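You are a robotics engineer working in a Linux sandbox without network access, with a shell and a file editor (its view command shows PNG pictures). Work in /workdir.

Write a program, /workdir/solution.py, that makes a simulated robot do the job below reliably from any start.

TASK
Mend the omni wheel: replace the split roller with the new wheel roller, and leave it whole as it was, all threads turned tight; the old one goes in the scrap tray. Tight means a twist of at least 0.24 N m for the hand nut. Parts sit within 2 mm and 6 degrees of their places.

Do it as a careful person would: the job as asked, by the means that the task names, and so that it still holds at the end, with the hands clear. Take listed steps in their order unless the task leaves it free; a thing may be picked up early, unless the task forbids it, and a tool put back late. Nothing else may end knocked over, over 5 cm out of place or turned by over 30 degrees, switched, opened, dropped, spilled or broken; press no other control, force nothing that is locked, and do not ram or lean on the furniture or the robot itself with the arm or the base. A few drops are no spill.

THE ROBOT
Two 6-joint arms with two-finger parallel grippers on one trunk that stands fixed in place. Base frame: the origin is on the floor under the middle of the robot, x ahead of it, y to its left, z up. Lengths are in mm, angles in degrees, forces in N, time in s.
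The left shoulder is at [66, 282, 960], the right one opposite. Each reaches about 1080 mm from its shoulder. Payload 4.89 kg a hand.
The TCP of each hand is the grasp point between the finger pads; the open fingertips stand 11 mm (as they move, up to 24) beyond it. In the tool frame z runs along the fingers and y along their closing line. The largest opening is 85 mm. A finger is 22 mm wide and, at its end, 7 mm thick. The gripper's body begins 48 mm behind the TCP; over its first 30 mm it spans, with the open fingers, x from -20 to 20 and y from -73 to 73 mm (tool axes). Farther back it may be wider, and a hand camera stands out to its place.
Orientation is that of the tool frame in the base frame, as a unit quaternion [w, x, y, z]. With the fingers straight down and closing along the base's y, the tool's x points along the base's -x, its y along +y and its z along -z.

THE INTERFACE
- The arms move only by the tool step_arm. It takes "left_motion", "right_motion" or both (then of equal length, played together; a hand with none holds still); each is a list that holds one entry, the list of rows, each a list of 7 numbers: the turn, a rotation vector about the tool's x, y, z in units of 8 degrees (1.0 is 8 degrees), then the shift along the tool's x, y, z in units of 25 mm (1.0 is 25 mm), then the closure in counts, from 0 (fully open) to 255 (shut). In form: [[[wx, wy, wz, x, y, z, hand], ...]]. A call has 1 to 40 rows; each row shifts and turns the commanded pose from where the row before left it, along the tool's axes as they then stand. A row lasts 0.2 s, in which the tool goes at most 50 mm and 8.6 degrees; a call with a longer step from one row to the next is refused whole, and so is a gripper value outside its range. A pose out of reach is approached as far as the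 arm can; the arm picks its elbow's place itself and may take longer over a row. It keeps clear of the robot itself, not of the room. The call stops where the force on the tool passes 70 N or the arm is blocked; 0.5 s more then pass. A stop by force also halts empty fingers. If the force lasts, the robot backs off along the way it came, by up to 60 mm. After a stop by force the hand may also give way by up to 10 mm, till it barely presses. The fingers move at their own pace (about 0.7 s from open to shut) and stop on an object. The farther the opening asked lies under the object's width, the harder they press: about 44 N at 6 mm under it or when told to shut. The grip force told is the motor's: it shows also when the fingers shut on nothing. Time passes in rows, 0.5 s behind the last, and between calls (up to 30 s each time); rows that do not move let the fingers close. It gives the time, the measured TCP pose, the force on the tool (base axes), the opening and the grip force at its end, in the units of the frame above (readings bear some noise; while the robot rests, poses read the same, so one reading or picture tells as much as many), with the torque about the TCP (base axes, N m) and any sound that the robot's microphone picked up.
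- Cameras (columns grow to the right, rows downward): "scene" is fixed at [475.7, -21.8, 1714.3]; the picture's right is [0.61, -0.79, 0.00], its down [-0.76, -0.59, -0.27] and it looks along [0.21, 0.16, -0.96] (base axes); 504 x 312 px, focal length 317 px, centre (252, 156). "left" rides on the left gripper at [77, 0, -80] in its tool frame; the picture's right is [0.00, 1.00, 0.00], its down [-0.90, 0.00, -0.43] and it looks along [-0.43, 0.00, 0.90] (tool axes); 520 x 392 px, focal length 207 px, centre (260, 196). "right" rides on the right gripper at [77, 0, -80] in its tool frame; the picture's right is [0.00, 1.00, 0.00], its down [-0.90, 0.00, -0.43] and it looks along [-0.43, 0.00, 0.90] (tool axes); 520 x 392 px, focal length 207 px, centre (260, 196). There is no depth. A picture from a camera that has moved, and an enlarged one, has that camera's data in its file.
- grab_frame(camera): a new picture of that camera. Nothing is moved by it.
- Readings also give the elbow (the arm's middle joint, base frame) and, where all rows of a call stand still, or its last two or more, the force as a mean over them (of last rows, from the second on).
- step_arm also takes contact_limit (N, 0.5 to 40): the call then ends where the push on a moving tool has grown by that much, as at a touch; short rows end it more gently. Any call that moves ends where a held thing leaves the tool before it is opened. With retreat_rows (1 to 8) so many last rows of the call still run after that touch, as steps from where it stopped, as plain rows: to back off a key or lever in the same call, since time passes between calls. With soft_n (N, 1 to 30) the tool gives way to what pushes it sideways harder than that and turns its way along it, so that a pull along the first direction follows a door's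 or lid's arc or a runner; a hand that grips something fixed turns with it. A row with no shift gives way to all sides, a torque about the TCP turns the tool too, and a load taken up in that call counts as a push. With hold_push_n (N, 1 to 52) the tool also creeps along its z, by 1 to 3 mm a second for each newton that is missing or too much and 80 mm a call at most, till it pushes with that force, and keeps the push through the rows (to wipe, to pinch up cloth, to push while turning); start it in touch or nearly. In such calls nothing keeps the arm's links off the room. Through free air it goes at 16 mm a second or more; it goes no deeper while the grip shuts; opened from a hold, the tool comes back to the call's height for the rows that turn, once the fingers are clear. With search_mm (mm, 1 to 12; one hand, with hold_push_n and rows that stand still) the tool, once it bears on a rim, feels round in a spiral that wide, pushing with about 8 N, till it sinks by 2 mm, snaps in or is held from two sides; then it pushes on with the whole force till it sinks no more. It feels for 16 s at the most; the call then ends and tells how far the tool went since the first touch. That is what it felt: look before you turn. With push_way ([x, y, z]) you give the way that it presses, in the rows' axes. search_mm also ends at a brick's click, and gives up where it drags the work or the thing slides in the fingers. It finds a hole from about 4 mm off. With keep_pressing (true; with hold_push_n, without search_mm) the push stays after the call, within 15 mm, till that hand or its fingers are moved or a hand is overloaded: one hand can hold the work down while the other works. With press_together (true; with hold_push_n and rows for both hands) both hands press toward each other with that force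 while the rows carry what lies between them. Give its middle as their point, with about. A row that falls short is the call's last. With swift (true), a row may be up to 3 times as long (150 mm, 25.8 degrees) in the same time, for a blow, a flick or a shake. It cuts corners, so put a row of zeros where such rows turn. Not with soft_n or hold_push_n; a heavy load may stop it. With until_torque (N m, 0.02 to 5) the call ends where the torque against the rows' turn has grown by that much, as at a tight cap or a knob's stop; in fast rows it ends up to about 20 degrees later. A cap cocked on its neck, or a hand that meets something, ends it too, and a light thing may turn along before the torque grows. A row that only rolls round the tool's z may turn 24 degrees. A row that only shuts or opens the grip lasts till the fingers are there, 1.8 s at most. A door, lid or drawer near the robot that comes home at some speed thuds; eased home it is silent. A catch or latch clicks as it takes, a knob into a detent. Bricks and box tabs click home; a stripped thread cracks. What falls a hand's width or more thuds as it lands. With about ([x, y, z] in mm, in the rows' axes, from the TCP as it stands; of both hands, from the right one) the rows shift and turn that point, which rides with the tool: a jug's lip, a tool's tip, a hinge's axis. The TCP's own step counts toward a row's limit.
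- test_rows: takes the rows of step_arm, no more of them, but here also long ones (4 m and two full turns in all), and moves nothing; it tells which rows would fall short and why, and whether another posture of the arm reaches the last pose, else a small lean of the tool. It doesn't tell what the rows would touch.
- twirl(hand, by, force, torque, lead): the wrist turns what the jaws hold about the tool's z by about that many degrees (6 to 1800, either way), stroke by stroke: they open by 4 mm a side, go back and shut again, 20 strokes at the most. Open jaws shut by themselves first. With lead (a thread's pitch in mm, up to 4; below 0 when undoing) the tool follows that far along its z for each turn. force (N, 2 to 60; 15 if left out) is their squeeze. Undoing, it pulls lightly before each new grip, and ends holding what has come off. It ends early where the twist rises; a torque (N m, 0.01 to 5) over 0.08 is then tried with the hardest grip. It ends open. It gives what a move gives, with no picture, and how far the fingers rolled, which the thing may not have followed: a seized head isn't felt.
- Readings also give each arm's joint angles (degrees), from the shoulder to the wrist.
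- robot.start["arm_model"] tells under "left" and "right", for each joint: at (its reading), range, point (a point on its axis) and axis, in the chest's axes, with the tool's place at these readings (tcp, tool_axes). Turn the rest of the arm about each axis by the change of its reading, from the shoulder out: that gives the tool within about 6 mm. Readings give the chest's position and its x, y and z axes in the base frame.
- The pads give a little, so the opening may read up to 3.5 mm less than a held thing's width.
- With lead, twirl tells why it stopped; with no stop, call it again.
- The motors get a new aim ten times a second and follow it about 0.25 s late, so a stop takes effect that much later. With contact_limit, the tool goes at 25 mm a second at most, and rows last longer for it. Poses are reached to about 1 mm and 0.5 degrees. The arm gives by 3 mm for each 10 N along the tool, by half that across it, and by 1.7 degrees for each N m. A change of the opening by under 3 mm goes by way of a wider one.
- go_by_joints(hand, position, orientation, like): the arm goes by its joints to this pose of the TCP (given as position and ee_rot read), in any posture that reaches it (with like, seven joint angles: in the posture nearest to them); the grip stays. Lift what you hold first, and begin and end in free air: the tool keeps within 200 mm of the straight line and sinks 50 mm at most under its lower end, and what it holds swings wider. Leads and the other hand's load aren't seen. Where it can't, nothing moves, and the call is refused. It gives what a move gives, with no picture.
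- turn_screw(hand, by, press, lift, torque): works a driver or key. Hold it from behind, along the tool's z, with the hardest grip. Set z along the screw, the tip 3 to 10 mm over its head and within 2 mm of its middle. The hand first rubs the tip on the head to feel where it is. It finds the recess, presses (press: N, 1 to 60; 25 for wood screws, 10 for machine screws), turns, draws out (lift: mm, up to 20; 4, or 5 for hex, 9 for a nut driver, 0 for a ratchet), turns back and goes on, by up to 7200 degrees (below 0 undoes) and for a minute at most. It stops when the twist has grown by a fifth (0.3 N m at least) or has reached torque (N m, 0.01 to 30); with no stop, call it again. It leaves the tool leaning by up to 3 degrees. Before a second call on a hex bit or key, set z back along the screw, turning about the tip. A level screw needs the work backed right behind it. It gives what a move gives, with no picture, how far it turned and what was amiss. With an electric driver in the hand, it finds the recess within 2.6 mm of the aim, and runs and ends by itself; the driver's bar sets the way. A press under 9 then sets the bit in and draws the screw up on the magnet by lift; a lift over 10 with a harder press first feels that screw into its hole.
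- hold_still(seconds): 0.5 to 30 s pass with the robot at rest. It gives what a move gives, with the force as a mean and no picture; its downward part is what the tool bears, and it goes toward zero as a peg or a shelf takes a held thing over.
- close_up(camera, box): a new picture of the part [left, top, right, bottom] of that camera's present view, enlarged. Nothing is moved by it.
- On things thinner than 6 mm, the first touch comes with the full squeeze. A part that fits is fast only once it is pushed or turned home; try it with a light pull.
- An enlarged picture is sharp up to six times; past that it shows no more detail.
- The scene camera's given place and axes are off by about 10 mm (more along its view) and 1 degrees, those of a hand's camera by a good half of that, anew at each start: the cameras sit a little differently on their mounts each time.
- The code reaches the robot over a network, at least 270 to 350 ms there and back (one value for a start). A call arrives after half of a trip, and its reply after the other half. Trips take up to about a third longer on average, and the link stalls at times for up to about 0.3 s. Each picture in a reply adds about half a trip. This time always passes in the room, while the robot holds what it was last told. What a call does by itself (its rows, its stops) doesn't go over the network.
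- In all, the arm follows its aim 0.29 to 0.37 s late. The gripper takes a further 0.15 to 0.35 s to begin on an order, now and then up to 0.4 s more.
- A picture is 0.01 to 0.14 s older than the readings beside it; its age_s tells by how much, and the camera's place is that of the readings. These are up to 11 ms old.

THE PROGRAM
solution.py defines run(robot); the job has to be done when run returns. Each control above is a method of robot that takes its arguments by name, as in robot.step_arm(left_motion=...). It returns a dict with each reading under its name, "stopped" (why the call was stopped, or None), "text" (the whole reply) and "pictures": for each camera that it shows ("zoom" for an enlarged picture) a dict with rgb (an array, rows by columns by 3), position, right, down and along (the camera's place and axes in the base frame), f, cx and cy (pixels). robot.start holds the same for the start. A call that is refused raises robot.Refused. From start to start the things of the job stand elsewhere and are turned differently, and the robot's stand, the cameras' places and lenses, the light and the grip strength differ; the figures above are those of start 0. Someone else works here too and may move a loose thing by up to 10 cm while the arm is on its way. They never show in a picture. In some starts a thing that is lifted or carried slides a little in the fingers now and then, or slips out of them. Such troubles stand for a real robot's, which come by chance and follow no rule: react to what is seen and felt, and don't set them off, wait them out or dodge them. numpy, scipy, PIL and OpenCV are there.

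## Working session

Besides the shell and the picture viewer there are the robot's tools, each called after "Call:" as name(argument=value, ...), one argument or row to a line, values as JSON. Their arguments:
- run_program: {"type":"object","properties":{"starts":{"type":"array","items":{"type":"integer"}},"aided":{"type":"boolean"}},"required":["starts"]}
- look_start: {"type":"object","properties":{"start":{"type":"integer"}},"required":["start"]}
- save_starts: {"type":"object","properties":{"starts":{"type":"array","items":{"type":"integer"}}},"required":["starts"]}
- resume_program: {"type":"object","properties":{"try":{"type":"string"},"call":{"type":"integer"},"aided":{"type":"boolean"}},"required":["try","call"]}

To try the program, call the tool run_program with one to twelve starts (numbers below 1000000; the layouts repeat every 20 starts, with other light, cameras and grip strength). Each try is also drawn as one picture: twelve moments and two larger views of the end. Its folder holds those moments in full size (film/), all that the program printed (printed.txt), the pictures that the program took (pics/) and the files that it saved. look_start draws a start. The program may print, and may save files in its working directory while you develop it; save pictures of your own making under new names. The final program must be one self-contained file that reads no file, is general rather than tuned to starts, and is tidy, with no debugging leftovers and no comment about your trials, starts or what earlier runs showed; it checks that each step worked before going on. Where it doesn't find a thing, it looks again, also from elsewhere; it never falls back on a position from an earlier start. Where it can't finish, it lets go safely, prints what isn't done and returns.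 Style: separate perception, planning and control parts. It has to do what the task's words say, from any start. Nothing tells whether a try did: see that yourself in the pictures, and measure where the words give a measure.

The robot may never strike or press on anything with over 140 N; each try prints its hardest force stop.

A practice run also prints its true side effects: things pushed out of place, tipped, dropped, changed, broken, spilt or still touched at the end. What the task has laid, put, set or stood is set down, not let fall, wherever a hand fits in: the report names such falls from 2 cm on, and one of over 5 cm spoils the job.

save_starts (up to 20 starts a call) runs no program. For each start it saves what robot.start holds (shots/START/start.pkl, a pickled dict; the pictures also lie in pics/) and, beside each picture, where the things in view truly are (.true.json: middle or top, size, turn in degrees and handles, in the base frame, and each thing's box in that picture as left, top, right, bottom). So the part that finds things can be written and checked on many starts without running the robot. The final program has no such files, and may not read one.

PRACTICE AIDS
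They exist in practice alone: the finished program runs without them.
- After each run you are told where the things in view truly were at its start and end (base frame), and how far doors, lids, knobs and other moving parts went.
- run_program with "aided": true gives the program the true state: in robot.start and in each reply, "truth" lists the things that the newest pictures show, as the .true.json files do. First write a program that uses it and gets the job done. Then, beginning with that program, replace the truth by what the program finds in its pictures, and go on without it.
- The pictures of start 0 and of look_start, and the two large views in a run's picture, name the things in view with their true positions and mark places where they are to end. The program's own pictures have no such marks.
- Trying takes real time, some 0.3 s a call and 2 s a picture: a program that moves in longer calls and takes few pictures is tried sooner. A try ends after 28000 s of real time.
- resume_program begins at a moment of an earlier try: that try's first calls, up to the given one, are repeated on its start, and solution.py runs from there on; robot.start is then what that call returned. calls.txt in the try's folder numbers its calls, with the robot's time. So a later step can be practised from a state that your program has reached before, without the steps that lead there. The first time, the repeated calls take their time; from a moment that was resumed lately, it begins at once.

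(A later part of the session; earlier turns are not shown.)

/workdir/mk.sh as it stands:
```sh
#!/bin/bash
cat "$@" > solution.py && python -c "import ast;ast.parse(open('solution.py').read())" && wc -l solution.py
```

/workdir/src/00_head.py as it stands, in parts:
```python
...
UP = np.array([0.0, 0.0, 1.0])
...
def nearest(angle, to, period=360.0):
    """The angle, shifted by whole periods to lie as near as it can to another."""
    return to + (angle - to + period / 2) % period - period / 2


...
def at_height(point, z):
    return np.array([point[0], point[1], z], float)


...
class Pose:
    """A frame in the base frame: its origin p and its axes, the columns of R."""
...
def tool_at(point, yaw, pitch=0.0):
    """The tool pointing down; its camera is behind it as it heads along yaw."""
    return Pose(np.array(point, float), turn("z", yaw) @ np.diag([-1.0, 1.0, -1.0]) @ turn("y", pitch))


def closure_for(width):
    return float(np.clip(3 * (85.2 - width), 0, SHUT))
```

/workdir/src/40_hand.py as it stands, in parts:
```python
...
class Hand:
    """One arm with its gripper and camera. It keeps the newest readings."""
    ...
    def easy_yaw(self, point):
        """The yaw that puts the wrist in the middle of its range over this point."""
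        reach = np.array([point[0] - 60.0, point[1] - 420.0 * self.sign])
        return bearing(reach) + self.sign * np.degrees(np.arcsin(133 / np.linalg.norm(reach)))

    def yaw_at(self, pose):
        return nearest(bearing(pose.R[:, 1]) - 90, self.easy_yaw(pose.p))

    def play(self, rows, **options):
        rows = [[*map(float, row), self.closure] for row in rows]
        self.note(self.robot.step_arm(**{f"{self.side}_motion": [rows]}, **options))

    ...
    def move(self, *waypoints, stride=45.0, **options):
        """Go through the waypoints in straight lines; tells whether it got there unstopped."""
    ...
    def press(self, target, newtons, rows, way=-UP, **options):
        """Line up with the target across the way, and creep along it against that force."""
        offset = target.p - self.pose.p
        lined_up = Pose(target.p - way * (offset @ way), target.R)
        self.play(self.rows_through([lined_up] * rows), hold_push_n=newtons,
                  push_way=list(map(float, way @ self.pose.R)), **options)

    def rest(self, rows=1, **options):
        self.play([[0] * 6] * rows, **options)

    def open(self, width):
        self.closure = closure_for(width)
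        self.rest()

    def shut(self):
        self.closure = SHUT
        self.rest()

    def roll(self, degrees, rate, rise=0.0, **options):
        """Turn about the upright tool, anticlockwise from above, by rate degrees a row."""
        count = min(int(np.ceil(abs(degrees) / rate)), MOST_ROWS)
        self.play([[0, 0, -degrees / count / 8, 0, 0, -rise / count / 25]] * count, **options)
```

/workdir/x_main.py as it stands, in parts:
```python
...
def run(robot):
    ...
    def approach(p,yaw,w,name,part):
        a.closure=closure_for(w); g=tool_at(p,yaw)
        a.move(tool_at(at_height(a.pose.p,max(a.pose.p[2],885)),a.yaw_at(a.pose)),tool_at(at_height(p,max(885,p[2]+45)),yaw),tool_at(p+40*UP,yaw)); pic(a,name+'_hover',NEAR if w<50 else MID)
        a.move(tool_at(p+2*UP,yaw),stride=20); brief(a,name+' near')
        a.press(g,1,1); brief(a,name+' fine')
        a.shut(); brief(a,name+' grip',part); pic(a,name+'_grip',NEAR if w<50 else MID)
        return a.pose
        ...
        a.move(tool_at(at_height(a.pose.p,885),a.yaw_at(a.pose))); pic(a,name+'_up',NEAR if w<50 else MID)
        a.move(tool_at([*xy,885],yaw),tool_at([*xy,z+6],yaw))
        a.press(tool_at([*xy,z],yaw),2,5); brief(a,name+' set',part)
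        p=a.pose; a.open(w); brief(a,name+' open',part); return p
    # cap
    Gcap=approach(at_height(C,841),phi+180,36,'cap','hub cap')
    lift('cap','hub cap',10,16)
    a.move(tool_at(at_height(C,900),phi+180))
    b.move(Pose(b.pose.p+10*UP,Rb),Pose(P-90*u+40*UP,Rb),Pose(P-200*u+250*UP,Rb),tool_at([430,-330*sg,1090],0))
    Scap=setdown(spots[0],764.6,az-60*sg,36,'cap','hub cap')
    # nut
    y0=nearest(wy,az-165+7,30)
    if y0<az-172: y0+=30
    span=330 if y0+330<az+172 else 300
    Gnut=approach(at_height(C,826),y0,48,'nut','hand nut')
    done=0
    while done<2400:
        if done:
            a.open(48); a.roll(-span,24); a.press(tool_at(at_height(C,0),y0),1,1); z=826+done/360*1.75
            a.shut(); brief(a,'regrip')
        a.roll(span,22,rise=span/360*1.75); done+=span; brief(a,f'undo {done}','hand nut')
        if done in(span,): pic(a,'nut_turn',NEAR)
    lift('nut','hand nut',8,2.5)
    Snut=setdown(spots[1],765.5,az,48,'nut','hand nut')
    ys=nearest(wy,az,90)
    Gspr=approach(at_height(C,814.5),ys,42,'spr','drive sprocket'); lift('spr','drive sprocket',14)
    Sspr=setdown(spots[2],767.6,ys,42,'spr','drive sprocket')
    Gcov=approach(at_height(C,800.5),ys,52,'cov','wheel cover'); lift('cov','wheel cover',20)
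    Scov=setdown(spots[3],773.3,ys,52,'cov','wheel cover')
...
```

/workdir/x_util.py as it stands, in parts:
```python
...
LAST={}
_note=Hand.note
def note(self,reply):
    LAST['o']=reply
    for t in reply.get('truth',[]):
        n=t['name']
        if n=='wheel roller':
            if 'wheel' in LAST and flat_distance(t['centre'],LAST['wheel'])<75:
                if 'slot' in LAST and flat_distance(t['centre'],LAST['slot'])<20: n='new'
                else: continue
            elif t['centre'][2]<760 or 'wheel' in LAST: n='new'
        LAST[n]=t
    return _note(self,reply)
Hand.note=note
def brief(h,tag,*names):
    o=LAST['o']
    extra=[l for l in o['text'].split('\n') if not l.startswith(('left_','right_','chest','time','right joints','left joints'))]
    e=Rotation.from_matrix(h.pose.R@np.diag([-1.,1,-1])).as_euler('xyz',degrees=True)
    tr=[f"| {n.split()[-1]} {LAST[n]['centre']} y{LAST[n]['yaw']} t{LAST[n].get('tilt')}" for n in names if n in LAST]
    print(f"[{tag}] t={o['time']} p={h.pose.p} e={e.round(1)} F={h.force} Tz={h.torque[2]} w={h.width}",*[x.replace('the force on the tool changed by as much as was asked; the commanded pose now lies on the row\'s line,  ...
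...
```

```bash
cd /workdir && cut -c1-250 runs/015_start1/printed.txt | head -8; tail -6 runs/015_start1/calls.txt; ls runs/015_start1 runs/015_start1/film; cat runs/010_start1/printed.txt | cut -c1-200 | head -5;  cat runs/009_start1/printed.txt | cut -c1-220 | tail -30
```

```text
[helper] t=37.6 p=[678.    4.9 794.4] e=[  0.  -46.8  45. ] F=[ 0.6 -0.2  1.5] Tz=0.04 w=64.4 stopped in row 1 (right hand): TOUCH
[helper] t=39.8 p=[678.2   4.8 794. ] e=[  0.4 -47.5  44.8] F=[-1.2 -0.3 13.9] Tz=-0.02 w=65.6
[cap near] t=43.7 p=[685.9  15.  842. ] e=[  -0.2   -0.2 -135. ] F=[-0.3  0.  -0.1] Tz=0.02 w=35.3
[cap fine] t=44.9 p=[685.2  13.7 842.4] e=[   0.1    0.1 -135. ] F=[0.  0.1 0.7] Tz=0.01 w=35.3
[cap grip] t=46.7 p=[685.1  13.7 841.9] e=[   0.3    0.1 -135. ] F=[ 0.5 -0.3 -0.1] Tz=-0.03 w=22.0 | cap [686.0, 14.0, 824.0] y-135.0 t0
[cap lift] t=50.2 p=[685.8  13.5 896.8] e=[   0.3    0.1 -135. ] F=[-0.1 -0.3 -0.6] Tz=0.02 w=22.0 heard: pop | cap [687.0, 14.0, 879.0] y-135.0 t0 | hub [686.0, 14.0, 789.0] y-135.0 t0
[cap set] t=59.9 p=[625.5 123.8 764.9] e=[  0.    0.2 -82.6] F=[-0.3  0.4  1.7] Tz=-0.01 w=22.0 | cap [625.0, 125.0, 747.0] y-83.0 t0
[cap open] t=61.5 p=[625.5 123.8 764.9] e=[  0.    0.2 -82.6] F=[-0.5  0.5 -0.8] Tz=-0.01 w=36.0 | cap [625.0, 125.0, 747.0] y-83.0 t0
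42 71.2 s step_arm
43 71.5 s close_up
44 74.6 s step_arm
45 75.0 s close_up
46 78.1 s step_arm
47 81.3 s step_arm
runs/015_start1:
calls.txt
cap_grip.pkl
cap_hover.pkl
cap_up.pkl
film
film.png
nut_grip.pkl
nut_hover.pkl
nut_turn.pkl
pics
printed.txt
s0.pkl
solution.py
v0.pkl
v1.pkl
v2.pkl
v3.pkl
v4.pkl
v5.pkl
v6.pkl

runs/015_start1/film:
00_0s.png
01_8s.png
02_18s.png
03_24s.png
04_30s.png
05_36s.png
06_47s.png
07_53s.png
08_60s.png
09_66s.png
10_78s.png
11_82s.png
[22.4, 42.5, 0.0, 76.1, 119.2, 89.6, 156.1]
[at] t=311.7 p=[685.7  14.3 836.5] e=[  -0.3   -0.  -134.7] F=[-0.6, -0.4, -0.1] T=[-0.04, -0.01, 0.01] w=47.4 g=0.0
[22.6, 43.3, 0.0, 75.7, 118.9, 90.1, -112.1]
[grip] t=313.5 p=[685.8  14.2 836.6] e=[  -0.3   -0.  -134.7] F=[0.7, -0.6, 0.2] T=[0.02, 0.02, -0.02] w=35.6 g=39.2
[turned] t=316.0 p=[685.9  14.7 836.8] e=[ 0.3  0.  45.2] F=[-0.2, -1.0, -1.0] T=[0.0, 0.02, -0.03] w=35.6 g=39.7
[back] t=50.4 p=[617.5 -59.9 826. ] e=[  0.6 -47.3  44.6] F=[0.3, -0.2, 0.4] T=[0.0, -0.02, 0.03] w=85.0 g=0.0
[set] t=56.0 p=[626.4 124.1 764.6] e=[  0.    0.3 -45.2] F=[0.7, -0.8, 0.0] T=[0.0, 0.02, -0.01] w=21.9 g=39.9 stopped in row 16 (left hand): TOUCH
       hub cap [626.0, 124.0, 747.0] -45.0 0 [740.0, 755.0]
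[at nut] t=65.1 p=[685.3  13.9 825.9] e=[ -0.3  -0.2 -45. ] F=[0.2, -0.6, 0.0] T=[0.0, -0.03, -0.01] w=50.0 g=0.2
[twirl] t=105.2 p=[686.1  14.4 829.2] e=[ -0.7   0.1 -45.2] F=[0.4, 0.1, 0.2] T=[0.02, 0.02, 0.01] w=53.7 g=0.0 fingers rolled: -360.0 strokes: 4
       hand nut [686.0, 14.0, 810.0] -136.0 0 [803.0, 817.0]
       wheel hub [686.0, 14.0, 789.0] -133.0 0 [752.0, 825.0]
[twirl] t=147.8 p=[686.1  14.6 832.1] e=[ -0.8  -0.1 -45.2] F=[0.7, 0.6, -1.0] T=[0.01, 0.02, 0.02] w=53.7 g=0.0 fingers rolled: -360.0 strokes: 4
       hand nut [686.0, 14.0, 811.0] -136.0 0 [804.0, 818.0]
       wheel hub [686.0, 14.0, 789.0] -133.0 0 [752.0, 825.0]
[twirl] t=190.3 p=[686.1  14.5 835.3] e=[ -0.7  -0.3 -45.7] F=[-0.1, -0.4, 0.4] T=[0.0, -0.01, -0.01] w=53.7 g=0.0 fingers rolled: -360.0 strokes: 4
       hand nut [686.0, 14.0, 813.0] -137.0 0 [806.0, 820.0]
       wheel hub [686.0, 14.0, 789.0] -134.0 0 [752.0, 825.0]
[twirl] t=232.8 p=[685.8  14.4 838.4] e=[ -0.5  -0.3 -45.7] F=[0.4, 0.0, 0.3] T=[0.02, 0.0, -0.02] w=53.7 g=0.2 fingers rolled: -360.0 strokes: 4
       hand nut [686.0, 14.0, 815.0] -137.0 0 [808.0, 822.0]
       wheel hub [686.0, 14.0, 789.0] -133.0 0 [752.0, 825.0]
[twirl] t=273.8 p=[686.7  15.8 841.3] e=[ -1.6  -0.6 -46.3] F=[-0.1, 0.1, -0.2] T=[-0.05, 0.04, -0.02] w=53.7 g=0.0 fingers rolled: -360.0 strokes: 4
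       hand nut [686.0, 14.0, 817.0] -138.0 0 [810.0, 824.0]
       wheel hub [686.0, 14.0, 789.0] -133.0 0 [752.0, 825.0]
[twirl] t=300.9 p=[687.   15.3 844.9] e=[  0.1   0.7 133.8] F=[-0.5, -1.2, 0.8] T=[-0.01, 0.01, 0.02] w=53.7 g=0.0 fingers rolled: -360.0 strokes: 3
       hand nut [686.0, 14.0, 818.0] -139.0 0 [811.0, 825.0]
       wheel hub [686.0, 14.0, 789.0] -134.0 0 [752.0, 825.0]
```

View /workdir/runs/015_start1/film.png

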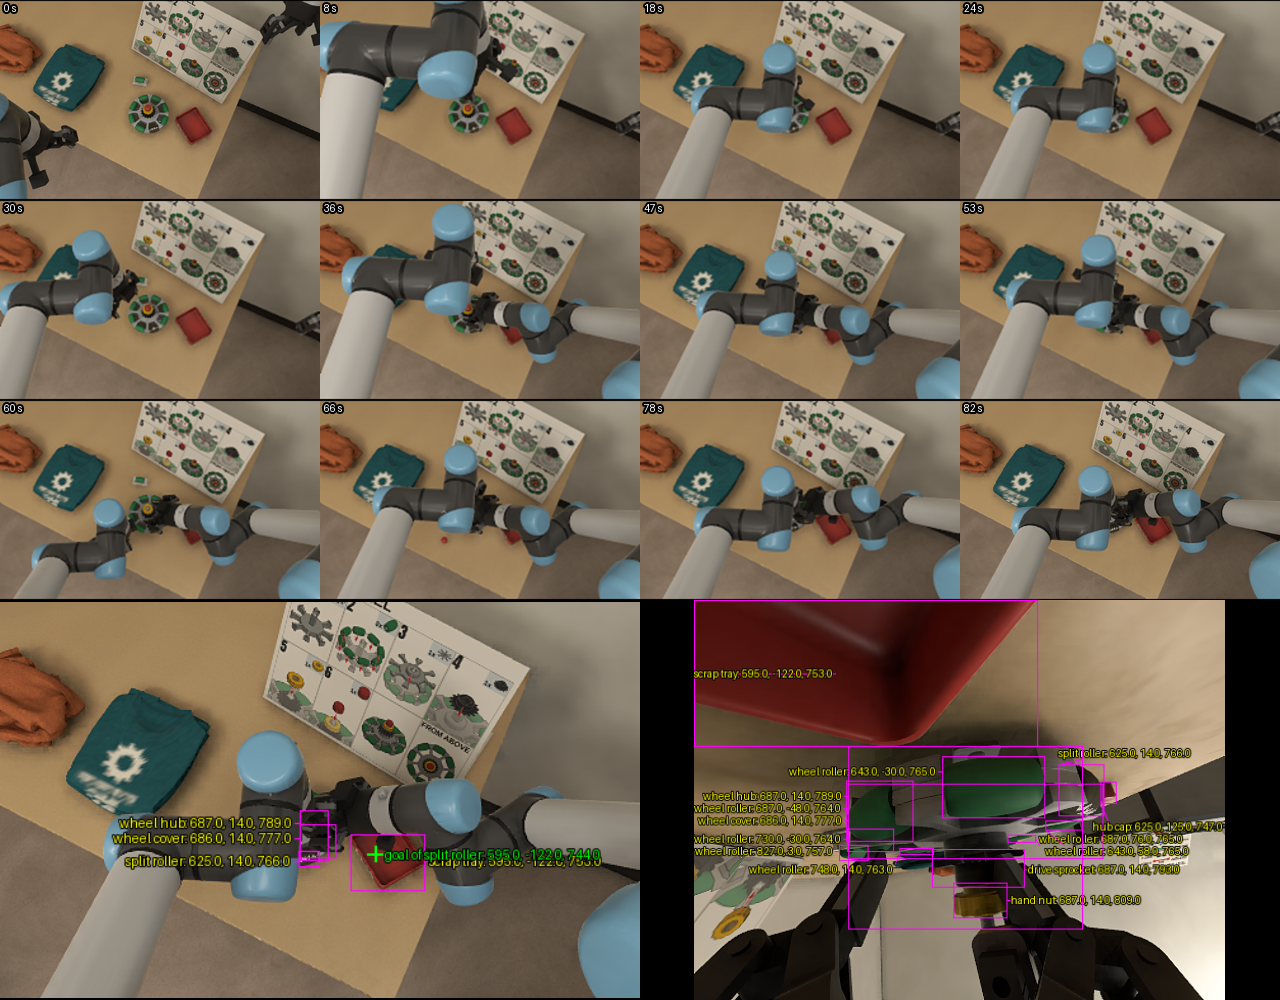

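```bash
cd /workdir && python - <<'E'
s=open('x_util.py').read()
s=s.replace("    return _note(self,reply)","    if reply['stopped']: print('   STOP',self.side,reply['time'],str(reply['stopped'])[:110],flush=True)\n    return _note(self,reply)")
open('x_util.py','w').write(s)
s=open('x_main.py').read()
s=s.replace("    b.move(Pose(b.pose.p+10*UP,Rb),Pose(P-90*u+40*UP,Rb),","    b.move(Pose(b.pose.p+8*UP,Rb)); brief(b,'helper up')\n    b.move(Pose(P+12*UP,Rb),Pose(P-90*u+40*UP,Rb),")
s=s.replace("a.move(tool_at(p+2*UP,yaw),stride=20)","a.move(tool_at(p+.3*UP,yaw),stride=20)")
s=s.replace("done+=span; brief(a,f'undo {done}','hand nut')","done+=span; brief(a,f'undo {done}','hand nut'); assert not a.stopped")
open('x_main.py','w').write(s)
E
./mk.sh src/00_head.py src/40_hand.py x_util.py x_main.py; python mock.py 1 2>&1| tail -1
```

```text
328 solution.py
calls 228 time 488.5999999999898
```

Call:
run_program(
  starts=[1,4],
  aided=true,
)

```text
start 1: the program ran to its end; ended at 543 s after 246 calls; force stops 0; side effects: none; picture: runs/016_start1/film.png
truly, at the start (base frame, mm): wheel roller middle [642.0, -30.0, 764.0], turned -45.0 degrees; wheel roller middle [686.0, -48.0, 764.0], turned 0.0 degrees; wheel roller middle [730.0, -30.0, 764.0], turned 45.0 degrees; wheel roller middle [748.0, 14.0, 764.0], turned 90.0 degrees; wheel roller middle [730.0, 58.0, 764.0], turned 135.0 degrees; wheel roller middle [686.0, 76.0, 764.0], turned 180.0 degrees; wheel roller middle [642.0, 58.0, 764.0], turned -135.0 degrees; wheel roller middle [827.0, 3.0, 757.0], turned -120.0 degrees; wheel cover middle [686.0, 14.0, 776.0], turned -135.0 degrees; drive sprocket middle [686.0, 14.0, 793.0], turned -135.0 degrees; hand nut middle [686.0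, 14.0, 808.0], turned -135.0 degrees; hub cap middle [686.0, 14.0, 824.0], turned -135.0 degrees; split roller middle [624.0, 14.0, 764.0], turned -90.0 degrees; omni scrap top [595.0, -122.0, 744.0], turned -169.0 degrees; wheel leaflet middle [866.0, -207.0, 873.0], turned -144.0 degrees; wheel hub middle [686.0, 14.0, 789.0], turned -135.0 degrees
truly, at the end (base frame, mm): wheel roller middle [641.0, -29.0, 764.0], turned -47.0 degrees; wheel roller middle [684.0, -48.0, 764.0], turned -2.0 degrees; wheel roller middle [729.0, -31.0, 764.0], turned 43.0 degrees; wheel roller middle [748.0, 12.0, 764.0], turned 89.0 degrees; wheel roller middle [731.0, 57.0, 764.0], turned 133.0 degrees; wheel roller middle [688.0, 76.0, 764.0], turned 178.0 degrees; wheel roller middle [643.0, 59.0, 764.0], turned -137.0 degrees; wheel roller middle [624.0, 16.0, 764.0], turned 88.0 degrees; wheel cover middle [686.0, 14.0, 776.0], turned -137.0 degrees; drive sprocket middle [686.0, 14.0, 793.0], turned -137.0 degrees; hand nut middle [686.0, 14.0, 808.0], turned 76.0 degrees; hub cap middle [686.0, 14.0, 824.0], turned -22.0 degrees; split roller middle [595.0, -124.0, 755.0], turned -90.0 degrees; omni scrap top [595.0, -122.0, 744.0], turned -169.0 degrees; wheel hub middle [686.0, 14.0, 789.0], turned -137.0 degrees; roller cradle middle [827.0, 3.0, 749.0], turned -120.0 degrees
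=35.7
   STOP left 500.8 stopped in row 21 (left hand): the torque grew by the amount asked; the commanded pose is now the measured one
[screw] t=500.8 p=[685.7  13.9 816.4] e=[-0.2  0.2 54.1] F=[-0.3 -0.4  0.8] Tz=-0.07 w=35.7 stopped in row 21 (left hand): the torque grew by the amount asked; the commanded pose is now the measured one | nut [686.0, 14.0, 808.0] y86.0 t0
[rest] t=503.2 p=[685.7  13.9 816.4] e=[-0.2  0.2 54.3] F=[ 0.4  0.2 -0.2] Tz=-0.02 w=35.7 | nut [686.0, 14.0, 808.0] y86.0 t0
[more] t=504.8 p=[685.7  14.  816.4] e=[-0.2  0.2 51.4] F=[-0.8 -0.6  0.4] Tz=0.09 w=35.7
[rest] t=506.7 p=[685.7  14.  816.4] e=[-0.2  0.2 51.3] F=[ 0.2 -0.3  0.5] Tz=0.1 w=35.7 | nut [686.0, 14.0, 808.0] y84.0 t0
[more] t=508.3 p=[685.7  14.  816.4] e=[-0.1  0.2 48.9] F=[-0.2  0.9  0. ] Tz=0.23 w=35.7
[rest] t=510.2 p=[685.7  14.  816.4] e=[-0.2  0.2 48.7] F=[-0.1  0.6 -0.5] Tz=0.11 w=35.7 | nut [686.0, 14.0, 808.0] y81.0 t0
[more] t=511.8 p=[685.7  14.  816.4] e=[-0.1  0.2 45.8] F=[0.4 0.6 2.1] Tz=0.3 w=35.7
[rest] t=513.6 p=[685.7  14.  816.4] e=[-0.2  0.2 45.5] F=[0.8 1.2 3.1] Tz=0.12 w=35.7 | nut [686.0, 14.0, 808.0] y78.0 t0
[more] t=515.2 p=[685.7  14.  816.3] e=[-0.1  0.1 43.1] F=[-0.2 -0.3  2.4] Tz=0.29 w=35.7
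[nut open] t=516.9 p=[685.8  14.  815.2] e=[-0.1  0.1 42.5] F=[0.1 1.4 0.4] Tz=0.03 w=48.4 | nut [686.0, 14.0, 808.0] y76.0 t0 | hub [686.0, 14.0, 789.0] y-137.0 t0
[cap2 near] t=524.0 p=[627.  121.8 768.1] e=[ -0.2   0.1 -82.9] F=[-0.4  0.7 -0.4] Tz=-0.01 w=36.4
[cap2 fine] t=525.3 p=[626.6 124.2 768.5] e=[ -0.2  -0.1 -82.9] F=[ 0.  -0.8 -0.7] Tz=0.03 w=36.4
[cap2 grip] t=526.9 p=[626.5 124.3 768.6] e=[  0.3  -0.2 -82.9] F=[-0.1  0.6 -0.1] Tz=-0.01 w=21.9 | cap [627.0, 124.0, 747.0] y-82.0 t0
[cap down] t=534.5 p=[686.6  14.4 852.4] e=[ -0.1  -0.1 -22.3] F=[-1.6  0.3  3.3] Tz=0.02 w=21.9 | cap [687.0, 14.0, 831.0] y-22.0 t0
[cap down] t=536.7 p=[685.8  14.6 852.1] e=[  0.2  -0.5 -22.8] F=[-2.2 -0.8  3.2] Tz=0.01 w=21.9 | cap [687.0, 14.0, 831.0] y-22.0 t0 | hub [686.0, 14.0, 789.0] y-137.0 t0
     short by [-0.43 -0.07 10.8 ]
[cap push] t=539.3 p=[685.1  14.4 845.3] e=[  0.2  -0.5 -22.8] F=[-8.6  1.2 19.3] Tz=0.02 w=21.9 heard: snap | cap [686.0, 14.0, 824.0] y-22.0 t0
[end] t=542.6 p=[688.3  16.3 869.3] e=[  0.3   0.2 -22.8] F=[0.9 0.8 0. ] Tz=-0.04 w=36.0 | cap [686.0, 14.0, 824.0] y-22.0 t0 | nut [686.0, 14.0, 808.0] y76.0 t0 | sprocket [686.0, 14.0, 793.0] y-137.0 t0 | cover [686.0, 14.0, 776.0] y-137.0 t0 | new [624.0, 16.0, 764.0] y88.0 t15

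start 4: the program crashed; ended at 76 s after 45 calls; force stops 0; side effects: omni cover is still touched; omni sprocket is still touched; omni nut is still touched; picture: runs/016_start4/film.png
truly, at the start (base frame, mm): wheel roller middle [607.0, 6.0, 764.0], turned -45.0 degrees; wheel roller middle [651.0, -13.0, 764.0], turned 0.0 degrees; wheel roller middle [694.0, 6.0, 764.0], turned 45.0 degrees; wheel roller middle [713.0, 49.0, 764.0], turned 90.0 degrees; wheel roller middle [694.0, 93.0, 764.0], turned 135.0 degrees; wheel roller middle [651.0, 111.0, 764.0], turned 180.0 degrees; wheel roller middle [607.0, 93.0, 764.0], turned -135.0 degrees; wheel roller middle [809.0, 108.0, 757.0], turned -142.0 degrees; wheel cover middle [651.0, 49.0, 776.0], turned -135.0 degrees; drive sprocket middle [651.0, 49.0, 793.0], turned -135.0 degrees; hand nut middle [651.0, 49.0, 808.0], turned -135.0 degrees; hub cap middle [651.0, 49.0, 824.0], turned -135.0 degrees; split roller middle [589.0, 49.0, 764.0], turned -90.0 degrees; omni scrap top [469.0, -17.0, 744.0], turned -108.0 degrees; scrap tray middle [469.0, -17.0, 753.0], turned -108.0 degrees; wheel hub middle [651.0, 49.0, 789.0], turned -135.0 degrees
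truly, at the end (base frame, mm): wheel roller middle [608.0, 7.0, 777.0], turned -46.0 degrees; wheel roller middle [651.0, -12.0, 772.0], turned 0.0 degrees; wheel roller middle [695.0, 6.0, 765.0], turned 45.0 degrees; wheel roller middle [713.0, 49.0, 761.0], turned 90.0 degrees; wheel roller middle [696.0, 93.0, 761.0], turned 134.0 degrees; wheel roller middle [653.0, 112.0, 766.0], turned 179.0 degrees; wheel roller middle [609.0, 95.0, 772.0], turned -135.0 degrees; wheel roller middle [809.0, 108.0, 757.0], turned -142.0 degrees; wheel cover middle [653.0, 51.0, 781.0], turned -136.0 degrees; drive sprocket middle [656.0, 52.0, 798.0], turned -136.0 degrees; hand nut middle [658.0, 52.0, 813.0], turned -32.0 degrees; hub cap middle [640.0, 190.0, 747.0], turned -81.0 degrees; split roller middle [591.0, 51.0, 777.0], turned -90.0 degrees; omni scrap top [469.0, -17.0, 744.0], turned -108.0 degrees; wheel hub middle [655.0, 51.0, 793.0], turned -135.0 degrees; scrap tray middle [469.0, -17.0, 753.0], turned -108.0 degrees
hanged by as much as was asked; the commanded pose now l
[helper] t=37.2 p=[641.2  39.3 794.4] e=[  0.  -46.8  45. ] F=[-0.1 -0.2  1.4] Tz=0.0 w=64.3 stopped in row 1 (right hand): TOUCH
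[helper] t=39.4 p=[641.1  39.4 793.9] e=[  0.2 -47.4  44.9] F=[-0.8 -1.6 13.8] Tz=-0.03 w=65.3
[cap near] t=43.6 p=[651.3  48.7 841.2] e=[   0.3    0.1 -134.8] F=[-0.2 -0.9 -0.2] Tz=-0.01 w=35.4
[cap fine] t=44.8 p=[651.   48.6 840.8] e=[  -0.2    0.1 -135.3] F=[ 0.1  0.1 -0.3] Tz=-0.03 w=35.4
[cap grip] t=46.6 p=[650.5  49.  840. ] e=[  -0.2   -0.3 -135.4] F=[-1.7 -0.6 -0.1] Tz=0.03 w=21.9 | cap [651.0, 49.0, 824.0] y-135.0 t0
[cap lift] t=50.2 p=[650.7  49.1 894.9] e=[  -0.1   -0.2 -135.4] F=[-0.1  0.5  0.3] Tz=0.0 w=21.9 heard: pop | cap [651.0, 49.0, 879.0] y-135.0 t0 | hub [651.0, 49.0, 789.0] y-135.0 t0
[helper up] t=52.7 p=[641.4  39.4 794.4] e=[  0.  -46.4  45. ] F=[ 0.2 -0.1  1.3] Tz=0.02 w=64.5
   STOP right 54.0 stopped in row 3 (right hand): the held thing left the tool; the commanded pose is now the measured one
[cap set] t=60.8 p=[639.8 189.6 769.2] e=[ -0.1  -0.1 -81.1] F=[ 0.6  0.3 -0.8] Tz=0.03 w=21.9 | cap [640.0, 190.0, 753.0] y-81.0 t0
[cap open] t=62.5 p=[639.8 189.6 769.3] e=[ -0.1  -0.1 -81.1] F=[-0.2  0.2  1. ] Tz=0.04 w=36.0 | cap [640.0, 190.0, 747.0] y-81.0 t0
[nut near] t=68.7 p=[651.4  48.6 827.1] e=[   0.1   -0.1 -164.9] F=[-1.   2.5  4.5] Tz=0.01 w=48.1
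[nut fine] t=69.9 p=[651.   48.8 827.7] e=[   0.     0.1 -164.9] F=[1.  2.8 2.6] Tz=0.0 w=48.1
[nut grip] t=72.2 p=[650.7  49.2 827.7] e=[   0.2    0.1 -165.1] F=[0.9 2.6 3.8] Tz=-0.01 w=35.8 | nut [651.0, 49.0, 808.0] y-135.0 t0
   STOP left 75.7 stopped in row 11 (left hand): the held thing left the tool; the commanded pose is now the measured one
[undo 300] t=75.7 p=[629.2  44.6 833.5] e=[-6.4  0.7 32.3] F=[ 5.3 -8.6  3.8] Tz=0.29 w=11.6 stopped in row 11 (left hand): the held thing left the tool; the commanded pose is now the measured one | nut [658.0, 53.0, 813.0] y-31.0 t9
Traceback (most recent call last):
  File "solution.py", line 276, in run
    a.roll(span,22,rise=span/360*1.75); done+=span; brief(a,f'undo {done}','hand nut'); assert not a.stopped
                                                                                               ^^^^^^^^^^^^^
AssertionError
```

```bash
cd /workdir && grep -v "^   STOP" runs/016_start1/printed.txt | sed 's/stopped in row/row/; s/(left hand): //; s/; the commanded.*one//; s/\.0,/,/g; s/\.0\]/]/g; s/  */ /g' | cut -c1-215 | sed -n '6,112p'
```

```text
[cap lift] t=49.5 p=[686. 14.8 896.3] e=[ -0.3 0.1 -135. ] F=[ 0.1 -0.6 0.1] Tz=0.0 w=22.1 heard: pop | cap [685, 15, 880] y-135.0 t0 | hub [686, 14, 789] y-135.0 t0
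[helper up] t=52.1 p=[678.3 4.3 793.9] e=[ 0.3 -47.2 44.9] F=[ 0.6 0.3 -1. ] Tz=0.02 w=67.0 row 1 (right hand): the held thing left the tool
[cap set] t=63.8 p=[626.3 124.1 767.6] e=[ 0.1 0.1 -82.9] F=[ 0.1 -0.1 -0.1] Tz=0.0 w=22.1 | cap [626, 123, 751] y-83.0 t1
[cap open] t=65.4 p=[626.2 124.1 767.7] e=[ 0.1 0.1 -82.5] F=[ 0.7 0.6 -0.3] Tz=-0.02 w=35.9 | cap [626, 123, 747] y-82.0 t0
[nut near] t=71.5 p=[688. 14.1 826.5] e=[ 0.1 -0.1 -165.1] F=[-0.8 -0.9 0. ] Tz=-0.01 w=48.2
[nut fine] t=72.8 p=[685.5 13.7 826.2] e=[ 0.1 -0.1 -165.1] F=[-1.1 0.1 -0.2] Tz=-0.01 w=48.2
[nut grip] t=74.4 p=[685.7 13.9 826.4] e=[ 0.1 -0.1 -165.1] F=[0.1 0.1 0.2] Tz=0.0 w=36.0 | nut [686, 14, 808] y-135.0 t0
[undo 300] t=78.7 p=[685.7 14.5 828. ] e=[ 0. 0. 135.2] F=[-1. 1.7 2.1] Tz=-0.02 w=36.0 | nut [686, 14, 809] y165.0 t0
[regrip] t=87.4 p=[685.2 13.8 826.7] e=[ 0. 0. -164.9] F=[-3. 0.8 -0.1] Tz=-0.02 w=36.2
[undo 600] t=91.2 p=[685.6 14.4 828.3] e=[ -0. -0.3 135.1] F=[-2.5 3.2 1.2] Tz=-0.01 w=36.2 | nut [686, 14, 811] y105.0 t0
[regrip] t=100.2 p=[685.7 13.9 827.5] e=[ -0.2 0.3 -164.9] F=[-1.1 0.6 0.7] Tz=0.0 w=36.0
[undo 900] t=104.1 p=[685.6 13.8 829. ] e=[ -0.5 -0.1 135.3] F=[ 3.6 1.5 -0.5] Tz=-0.03 w=36.0 | nut [686, 14, 812] y45.0 t0
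[regrip] t=113.1 p=[685.9 14.1 828.7] e=[ -0.1 0.1 -164.9] F=[-1.1 2.4 0.5] Tz=0.01 w=35.7
[undo 1200] t=116.9 p=[686.1 14.1 830.2] e=[ -0. -0.3 135.3] F=[1.1 3. 3.6] Tz=-0.06 w=35.7 | nut [686, 14, 814] y-15.0 t0
[regrip] t=125.8 p=[685.7 14.1 830.4] e=[ -0.2 0. -164.9] F=[-0.2 0.9 0. ] Tz=-0.05 w=35.8
[undo 1500] t=129.6 p=[685.7 14.1 831.8] e=[ -0.2 0.2 135.3] F=[-0.1 0.5 2. ] Tz=-0.02 w=35.8 | nut [686, 14, 815] y-75.0 t0
[regrip] t=138.6 p=[686.1 14.1 831.8] e=[ 0.3 0.3 -164.8] F=[-1. 0.3 2.2] Tz=-0.01 w=35.9
[undo 1800] t=142.4 p=[686.3 13.8 833.4] e=[ 0.1 0.1 135.1] F=[ 0. -2.5 3.1] Tz=-0.02 w=35.9 | nut [686, 14, 817] y-135.0 t0
[regrip] t=150.6 p=[686. 13.9 831.8] e=[ 0. 0.2 -164.9] F=[0.2 3.7 0.4] Tz=-0.02 w=36.1
[undo 2100] t=154.5 p=[686.1 13.8 833. ] e=[ 0.1 0. 135.5] F=[-2.2 1.6 -1.2] Tz=0.0 w=36.1 | nut [686, 14, 818] y165.0 t0
[regrip] t=162.4 p=[686. 14.2 832.4] e=[ 0.4 0.3 -165.1] F=[0.1 1. 0.1] Tz=-0.02 w=36.1
[undo 2400] t=166.2 p=[685.7 13.5 834.1] e=[ -0.3 0. 135.1] F=[ 2.1 2.4 -0.6] Tz=-0.03 w=36.1 | nut [686, 14, 820] y105.0 t0
[nut lift] t=168.8 p=[685.1 13.4 842. ] e=[ -0.1 -0. 135. ] F=[ 0.7 -0.1 0.3] Tz=0.03 w=36.1 | nut [685, 13, 828] y105.0 t0 | hub [686, 14, 789] y-133.0 t0
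[nut set] t=178.0 p=[569.6 90.1 765.9] e=[ 0.2 -0.3 -22.6] F=[0.7 0.3 0.2] Tz=-0.01 w=36.1 | nut [570, 90, 752] y-52.0 t1
[nut open] t=179.6 p=[569.6 90.2 765.9] e=[ -0.3 -0.3 -22.6] F=[0.3 0.3 0.1] Tz=0.01 w=48.7 | nut [571, 88, 747] y-52.0 t0
[spr near] t=184.1 p=[686.8 13.8 813.4] e=[ -0.2 -0.1 -45. ] F=[-0.3 0. 0.8] Tz=-0.01 w=42.5
[spr fine] t=185.2 p=[685.6 14.1 813.7] e=[ -0.1 -0.1 -45. ] F=[ 0.6 -0.1 1.2] Tz=0.02 w=42.5
[spr grip] t=186.9 p=[685.7 14.1 813.8] e=[ 0.1 -0.1 -45.1] F=[0.6 0.2 1.1] Tz=-0.02 w=29.9 | sprocket [686, 14, 793] y-133.0 t0
[spr lift] t=191.3 p=[685.9 14.2 836.6] e=[ 0.1 -0.1 -45.1] F=[1.2 1. 0.2] Tz=0.01 w=29.9 | sprocket [686, 14, 816] y-133.0 t0 | hub [686, 14, 789] y-133.0 t0
[spr set] t=197.6 p=[520.4 29.8 768.8] e=[ 0.1 0. -45. ] F=[-1.5 0.4 5.1] Tz=0.0 w=29.9 | sprocket [520, 30, 748] y-133.0 t0
[spr open] t=199.8 p=[520.3 29.8 768.8] e=[ 0.1 0. -45. ] F=[ 0.4 -0.2 0.2] Tz=-0.02 w=41.7 | sprocket [520, 30, 748] y-133.0 t0
[cov near] t=204.6 p=[686.9 15.3 798.7] e=[ -0. 0.1 -45.2] F=[ 0.5 -0.1 1.5] Tz=0.01 w=51.6
[cov fine] t=205.8 p=[686.2 13.3 798.9] e=[ 0.2 -0.3 -45.2] F=[ 0.8 0.2 -0.2] Tz=0.03 w=51.6
[cov grip] t=208.3 p=[686.3 13.7 797.8] e=[ 0.2 -0.3 -45.2] F=[-0.1 -1. 0.3] Tz=0.02 w=40.2 | cover [686, 14, 776] y-133.0 t0
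[cov lift] t=213.8 p=[686.1 13.4 826.9] e=[ 0.2 -0.3 -45.2] F=[ 0.1 0.6 -0.2] Tz=-0.02 w=40.2 | cover [686, 14, 805] y-133.0 t0 | hub [686, 14, 789] y-133.0 t0
[cov set] t=220.3 p=[700.1 174.8 773.4] e=[ -0.1 -0.1 -45.2] F=[-0.6 0.7 -0.6] Tz=-0.03 w=40.2 | cover [700, 175, 752] y-133.0 t0
[cov open] t=222.0 p=[700.1 174.7 773.6] e=[ 0.3 0.1 -45.2] F=[0.3 0.6 0.1] Tz=-0.05 w=52.3 | cover [700, 176, 749] y-133.0 t0
[old near] t=229.3 p=[625.1 13.4 785.3] e=[ 0.1 -0.2 -90. ] F=[ 0.1 -0.1 0.1] Tz=0.02 w=29.6
[old fine] t=230.4 p=[623.7 14. 784.7] e=[ -0.1 0.4 -90. ] F=[-0.6 -0.9 -0.1] Tz=0.03 w=29.6
[old grip] t=232.1 p=[623.9 13.9 784.6] e=[ 0. 0.2 -90. ] F=[-0.2 0.5 0.6] Tz=0.0 w=21.9 | roller [624, 12, 764] y-89.0 t17
[old lift] t=235.2 p=[623.9 14. 797.7] e=[ -0.1 0.2 -90. ] F=[-0.4 -0.6 0.3] Tz=0.0 w=21.9 | roller [624, 12, 777] y-89.0 t17 | hub [686, 14, 789] y-133.0 t0
[old set] t=241.6 p=[ 594.8 -122.1 778.1] e=[ 0.2 -0.3 -90. ] F=[0.1 0.7 1.3] Tz=0.0 w=21.9 | roller [595, -124, 757] y-89.0 t17
[old open] t=243.2 p=[ 594.9 -122.1 778.2] e=[ -0.2 -0.1 -90. ] F=[-1.2 0.4 -0.1] Tz=-0.01 w=29.9 | roller [595, -124, 755] y-90.0 t11
[new near] t=251.1 p=[826.5 2. 778.4] e=[-0.1 -0.2 60. ] F=[ 0. -0.4 0.2] Tz=0.02 w=34.1
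[new fine] t=252.4 p=[826.8 2.9 778.5] e=[ 0.3 0.3 60. ] F=[ 0.4 0.3 -0.5] Tz=-0.02 w=34.1
[new grip] t=254.0 p=[826.8 2.9 778.4] e=[ 0.3 0.3 60. ] F=[-0.4 -0.9 0. ] Tz=0.03 w=21.4 | new [827, 3, 757] y-120.0 t15
[new lift] t=256.7 p=[827.2 2.9 788.3] e=[ 0.3 0.3 60. ] F=[-0.3 0.5 -0.1] Tz=-0.02 w=21.4 | new [827, 3, 767] y-120.0 t15 | hub [686, 14, 789] y-133.0 t0
[new in] t=267.9 p=[623.9 13.9 795.5] e=[ -0.2 0.3 -90.1] F=[-0.4 0.2 -0.8] Tz=0.02 w=21.4 | new [624, 13, 774] y90.0 t15 | hub [686, 14, 789] y-133.0 t0
[new open] t=270.1 p=[623.9 13.9 795.1] e=[ -0.2 0.3 -90.1] F=[-0.8 0. 0.4] Tz=0.0 w=29.9 | new [624, 13, 764] y91.0 t15 | hub [686, 14, 789] y-133.0 t0
G [([686.3, 14.4, 840.3], np.float64(-134.97)), ([626.3, 124.1, 767.6], np.float64(-82.87)), ([685.7, 13.9, 826.4], np.float64(-165.05)), ([569.6, 90.1, 765.9], np.float64(-22.6)), ([685.7, 14.1, 813.8], np.float64(
[cov2 near] t=276.6 p=[698.4 177.1 774.2] e=[ 0.3 0.2 -45. ] F=[ 0.3 -0.6 -0.5] Tz=-0.01 w=52.2
[cov2 fine] t=277.7 p=[700.8 174.3 773.3] e=[ -0.3 0. -45. ] F=[ 0.7 -0.1 0.7] Tz=-0.02 w=52.2
[cov2 grip] t=280.0 p=[700.8 174.2 773.4] e=[ -0.2 -0.1 -45. ] F=[-0.5 -0.7 0.2] Tz=-0.01 w=40.1 | cover [699, 175, 749] y-133.0 t0
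[cov down] t=286.9 p=[686.8 13.4 858.5] e=[ 0.2 -0.3 -45. ] F=[ 0.1 0.3 -0.6] Tz=-0.03 w=40.1 | cover [686, 15, 834] y-133.0 t0
[cov down] t=292.9 p=[687. 13.3 819.3] e=[ 0.2 -0.3 -45. ] F=[ 0.1 -0.2 -0.3] Tz=-0.01 w=40.1 | cover [686, 14, 795] y-133.0 t0 | hub [686, 14, 789] y-133.0 t0
 short by [ 0. 0.2 21.5]
[cov search] t=311.7 p=[686.1 13.3 800.8] e=[ -0. -1.4 -47.4] F=[ 5.7 -2.9 -1.2] Tz=-0.04 w=40.1 the left tool went since the first touch: [-1.2, 0.3, 0.2] | cover [685, 14, 776] y-135.0 t0 | hub [685, 14, 789] y-13
 short by [-0.9 0.2 3. ]
[cov open] t=313.7 p=[686.2 13.2 800.7] e=[ -0.1 -1.4 -47.4] F=[-0.2 -0.4 0.5] Tz=-0.01 w=52.5 | cover [685, 14, 776] y-135.0 t0
[spr2 near] t=318.6 p=[522.5 31.4 768.1] e=[ 0. -0.1 -45.1] F=[0.2 0.1 0.7] Tz=0.03 w=41.7
[spr2 fine] t=319.8 p=[521. 29.9 768.1] e=[ 0. -0.1 -45.1] F=[ 0.8 -0.8 1. ] Tz=0.0 w=41.7
[spr2 grip] t=321.6 p=[521. 30. 768.2] e=[ 0. -0.1 -45.1] F=[0.3 0.2 0.3] Tz=-0.01 w=30.0 | sprocket [521, 30, 748] y-133.0 t0
[spr down] t=328.5 p=[686. 14.4 853.9] e=[ 0.2 -0.2 -45.5] F=[-0.4 0.1 0.2] Tz=0.01 w=30.0 | sprocket [686, 15, 834] y-134.0 t0
[spr down] t=333.1 p=[686. 13.9 823.7] e=[ 0.2 -0.2 -45.2] F=[ 1.1 -1.1 -0.5] Tz=-0.06 w=30.0 | sprocket [686, 14, 803] y-133.0 t0 | hub [686, 14, 789] y-135.0 t0
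 short by [-0.3 -0.4 10.5]
[spr search] t=341.2 p=[685.6 13.5 813.4] e=[ 0.5 -0.9 -46. ] F=[ 0.8 0. -0.8] Tz=0.02 w=30.0 the left tool went since the first touch: [-0.6, -0.1, 0.1] row 10 it sank and bears again, or is held from two sides | s
 short by [-0.7 -0.8 0.2]
[spr open] t=342.8 p=[685.6 13.5 813.4] e=[ 0.5 -0.9 -46. ] F=[-0.1 0.2 0.1] Tz=0.01 w=42.5 | sprocket [685, 14, 793] y-134.0 t0
[nut2 near] t=347.6 p=[570.7 91.1 766.2] e=[ 0.2 -0.1 -22.3] F=[-0.6 -0.8 -0.6] Tz=0.01 w=47.6
[nut2 fine] t=348.9 p=[570.1 90.1 766.2] e=[ -0.3 -0.1 -22.8] F=[0.6 0.6 0.1] Tz=-0.02 w=47.6
[nut2 grip] t=351.1 p=[570.2 90.2 766.4] e=[ -0.2 -0.2 -22.8] F=[ 0. -0.6 -0.1] Tz=0.02 w=36.0 | nut [572, 89, 747] y-52.0 t0
[nut down] t=361.2 p=[684.4 14.4 851. ] e=[ -0.6 0.1 134.8] F=[-0.6 0. -0.9] Tz=0.0 w=36.0 | nut [683, 16, 832] y105.0 t1
[nut down] t=363.8 p=[685.6 13.6 839.5] e=[ -0.2 0.3 134.8] F=[ 2.9 -0.6 -0.1] Tz=0.0 w=36.0 | nut [685, 15, 820] y106.0 t1 | hub [685, 14, 789] y-134.0 t1
 short by [ 0.5 -0.44 12.6 ]
[screw] t=367.8 p=[686.6 14.2 836.6] e=[ 0. 0.3 -165.6] F=[2.3 1.3 3.5] Tz=0.07 w=36.0 | nut [685, 14, 817] y165.0 t1
[regrip] t=376.2 p=[685.7 14. 835.1] e=[ -0.1 -0.3 133.9] F=[-0.4 0.3 -0.4] Tz=0.02 w=35.9
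[screw] t=380.4 p=[685.8 14. 833.7] e=[ 0. 0. -166.] F=[0.2 0.9 2.2] Tz=0.04 w=35.9 | nut [686, 14, 815] y-134.0 t0
[regrip] t=389.5 p=[686. 14. 832.9] e=[ -0.1 -0.6 133.9] F=[ 0.2 -0.4 0.2] Tz=-0.01 w=35.8
[screw] t=393.7 p=[685.9 14. 831.5] e=[ -0.1 0. -166.2] F=[-1.5 2.3 4.1] Tz=0.05 w=35.8 | nut [686, 14, 814] y-75.0 t0
[regrip] t=403.5 p=[685.7 14.3 830.4] e=[ -0.3 0.2 133.4] F=[-1.5 -0.6 1.1] Tz=-0.02 w=35.9
[screw] t=407.6 p=[685.7 14. 828.9] e=[ -0.2 0.1 -166.7] F=[-2.2 0.6 4.4] Tz=0.08 w=35.9 | nut [686, 14, 813] y-15.0 t0
[regrip] t=416.7 p=[685.9 13.9 826.2] e=[ -0.4 0.3 132.9] F=[ 1.2 1.7 -0.1] Tz=0.0 w=35.8
[screw] t=425.3 p=[685.7 14.2 825.4] e=[ -0.2 -0. -17. ] F=[-0.7 1.6 3.9] Tz=0.0 w=35.8 | nut [686, 14, 812] y-165.0 t0
[screw] t=433.9 p=[686. 13.9 824.7] e=[ -0.2 0.1 -167. ] F=[-0.8 2.8 4.8] Tz=0.04 w=35.8 | nut [686, 14, 811] y45.0 t0
[regrip] t=443.0 p=[685.8 14.4 822.4] e=[ 0.3 0.2 133.1] F=[-0.6 0.5 0.3] Tz=0.0 w=35.5
[screw] t=451.6 p=[686.2 14.2 821.9] e=[ 0. -0.1 -17.2] F=[-1.5 1.1 3.7] Tz=0.01 w=35.5 | nut [686, 14, 810] y-105.0 t0
[screw] t=460.2 p=[685.6 14. 820.8] e=[ 0.1 -0. -167.4] F=[-0.3 0.4 3.7] Tz=0.02 w=35.5 | nut [686, 14, 810] y105.0 t0
[regrip] t=469.4 p=[685.7 14.2 819.3] e=[ -0.3 0.1 132.7] F=[ 2.5 1.3 -0.1] Tz=0.0 w=35.5
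[screw] t=478.1 p=[686. 13.8 818.5] e=[ -0.1 -0.2 -17.5] F=[0.1 3.9 2.8] Tz=0.02 w=35.5 | nut [686, 14, 809] y-45.0 t0
[screw] t=486.6 p=[686. 13.8 817.7] e=[ -0.2 0.1 -167.4] F=[0.4 3.9 3.2] Tz=0.01 w=35.5 | nut [686, 14, 808] y165.0 t0
[regrip] t=495.3 p=[686. 14. 816.8] e=[ -0.1 0.3 132.6] F=[ 0.3 -0.2 1.5] Tz=-0.02 w=35.7
[screw] t=500.8 p=[685.7 13.9 816.4] e=[-0.2 0.2 54.1] F=[-0.3 -0.4 0.8] Tz=-0.07 w=35.7 row 21 the torque grew by the amount asked | nut [686, 14, 808] y86.0 t0
[rest] t=503.2 p=[685.7 13.9 816.4] e=[-0.2 0.2 54.3] F=[ 0.4 0.2 -0.2] Tz=-0.02 w=35.7 | nut [686, 14, 808] y86.0 t0
[more] t=504.8 p=[685.7 14. 816.4] e=[-0.2 0.2 51.4] F=[-0.8 -0.6 0.4] Tz=0.09 w=35.7
[rest] t=506.7 p=[685.7 14. 816.4] e=[-0.2 0.2 51.3] F=[ 0.2 -0.3 0.5] Tz=0.1 w=35.7 | nut [686, 14, 808] y84.0 t0
[more] t=508.3 p=[685.7 14. 816.4] e=[-0.1 0.2 48.9] F=[-0.2 0.9 0. ] Tz=0.23 w=35.7
[rest] t=510.2 p=[685.7 14. 816.4] e=[-0.2 0.2 48.7] F=[-0.1 0.6 -0.5] Tz=0.11 w=35.7 | nut [686, 14, 808] y81.0 t0
[more] t=511.8 p=[685.7 14. 816.4] e=[-0.1 0.2 45.8] F=[0.4 0.6 2.1] Tz=0.3 w=35.7
[rest] t=513.6 p=[685.7 14. 816.4] e=[-0.2 0.2 45.5] F=[0.8 1.2 3.1] Tz=0.12 w=35.7 | nut [686, 14, 808] y78.0 t0
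[more] t=515.2 p=[685.7 14. 816.3] e=[-0.1 0.1 43.1] F=[-0.2 -0.3 2.4] Tz=0.29 w=35.7
[nut open] t=516.9 p=[685.8 14. 815.2] e=[-0.1 0.1 42.5] F=[0.1 1.4 0.4] Tz=0.03 w=48.4 | nut [686, 14, 808] y76.0 t0 | hub [686, 14, 789] y-137.0 t0
[cap2 near] t=524.0 p=[627. 121.8 768.1] e=[ -0.2 0.1 -82.9] F=[-0.4 0.7 -0.4] Tz=-0.01 w=36.4
[cap2 fine] t=525.3 p=[626.6 124.2 768.5] e=[ -0.2 -0.1 -82.9] F=[ 0. -0.8 -0.7] Tz=0.03 w=36.4
[cap2 grip] t=526.9 p=[626.5 124.3 768.6] e=[ 0.3 -0.2 -82.9] F=[-0.1 0.6 -0.1] Tz=-0.01 w=21.9 | cap [627, 124, 747] y-82.0 t0
[cap down] t=534.5 p=[686.6 14.4 852.4] e=[ -0.1 -0.1 -22.3] F=[-1.6 0.3 3.3] Tz=0.02 w=21.9 | cap [687, 14, 831] y-22.0 t0
[cap down] t=536.7 p=[685.8 14.6 852.1] e=[ 0.2 -0.5 -22.8] F=[-2.2 -0.8 3.2] Tz=0.01 w=21.9 | cap [687, 14, 831] y-22.0 t0 | hub [686, 14, 789] y-137.0 t0
 short by [-0.43 -0.07 10.8 ]
```

```bash
cd /workdir && cp x_main.py x_full.py
cat > x_main.py <<'E'

def run(robot):
    T={t['name']:t for t in robot.start['truth']}
    C=np.array(T['hub cap']['centre'])*[1,1,0]; a=Hand(robot,'left'); az=a.easy_yaw(C); mode=int(C[0])
    print(T['hand nut'])
    y=nearest(T['hand nut']['yaw'],az+60,30); g=tool_at(at_height(C,826),y)
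    a.closure=closure_for(48); a.move(tool_at(at_height(a.pose.p,1000),0),tool_at(at_height(C,880),y)); a.move(g,stride=20); a.press(g,1,1); a.shut()
    def s(tag):
        x=[l for l in a.text.split('\n') if 'heard' in l or 'stopped' in l or 'twist' in l or 'torque ' in l or 'rolled' in l]
        print(tag,LAST['o']['time'],'yaw',round(a.yaw_at(a.pose)-y,1),'Tz',a.torque[2],'Fz',a.force[2],'z',a.pose.p[2],'nut',LAST['hand nut']['yaw'],'hub',LAST['wheel cover']['yaw'],*[k[:150] for k in x],flush=True)
    def step(d,still=0): a.play([[0,0,-d/8/2,0,0,0]]*2+[[0]*6]*still)
    if mode==686:
        for i in range(10): step(2); s('undo')
        a.roll(30,8); s('free')
        a.roll(-100,4,until_torque=0.12); s('seat')
        for i in range(40):
            step(-3); s('tight')
            if i%6==5: a.rest(4); s('   rest')
            if 'crack' in a.text or abs(a.torque[2])>2: break
    elif mode==651:
        a.roll(60,8); s('free'); a.open(48)
        a.note(robot.twirl(hand='left',by=120,torque=0.35,lead=1.75)); s('twirl'); print(a.text[-400:])
        a.shut()
        for i in range(3): step(-2); s('tight')
        for i in range(12): step(2); s('undo')
    else:
        for rate,lim in((2,0.3),(4,0.3),(8,0.15),(22,0.12)):
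            a.roll(70,8); s('free')
            a.roll(-min(40*rate,130),rate,until_torque=lim); s(f'seat {rate} {lim}')
            for i in range(2): step(-1.5); s('tight')
E
./mk.sh src/00_head.py src/40_hand.py x_util.py x_main.py; python mock.py 1 2>&1| tail -1; python mock.py 2 2>&1| tail -1
```

```text
244 solution.py
calls 62 time 95.40000000000025
calls 20 time 52.20000000000009
```

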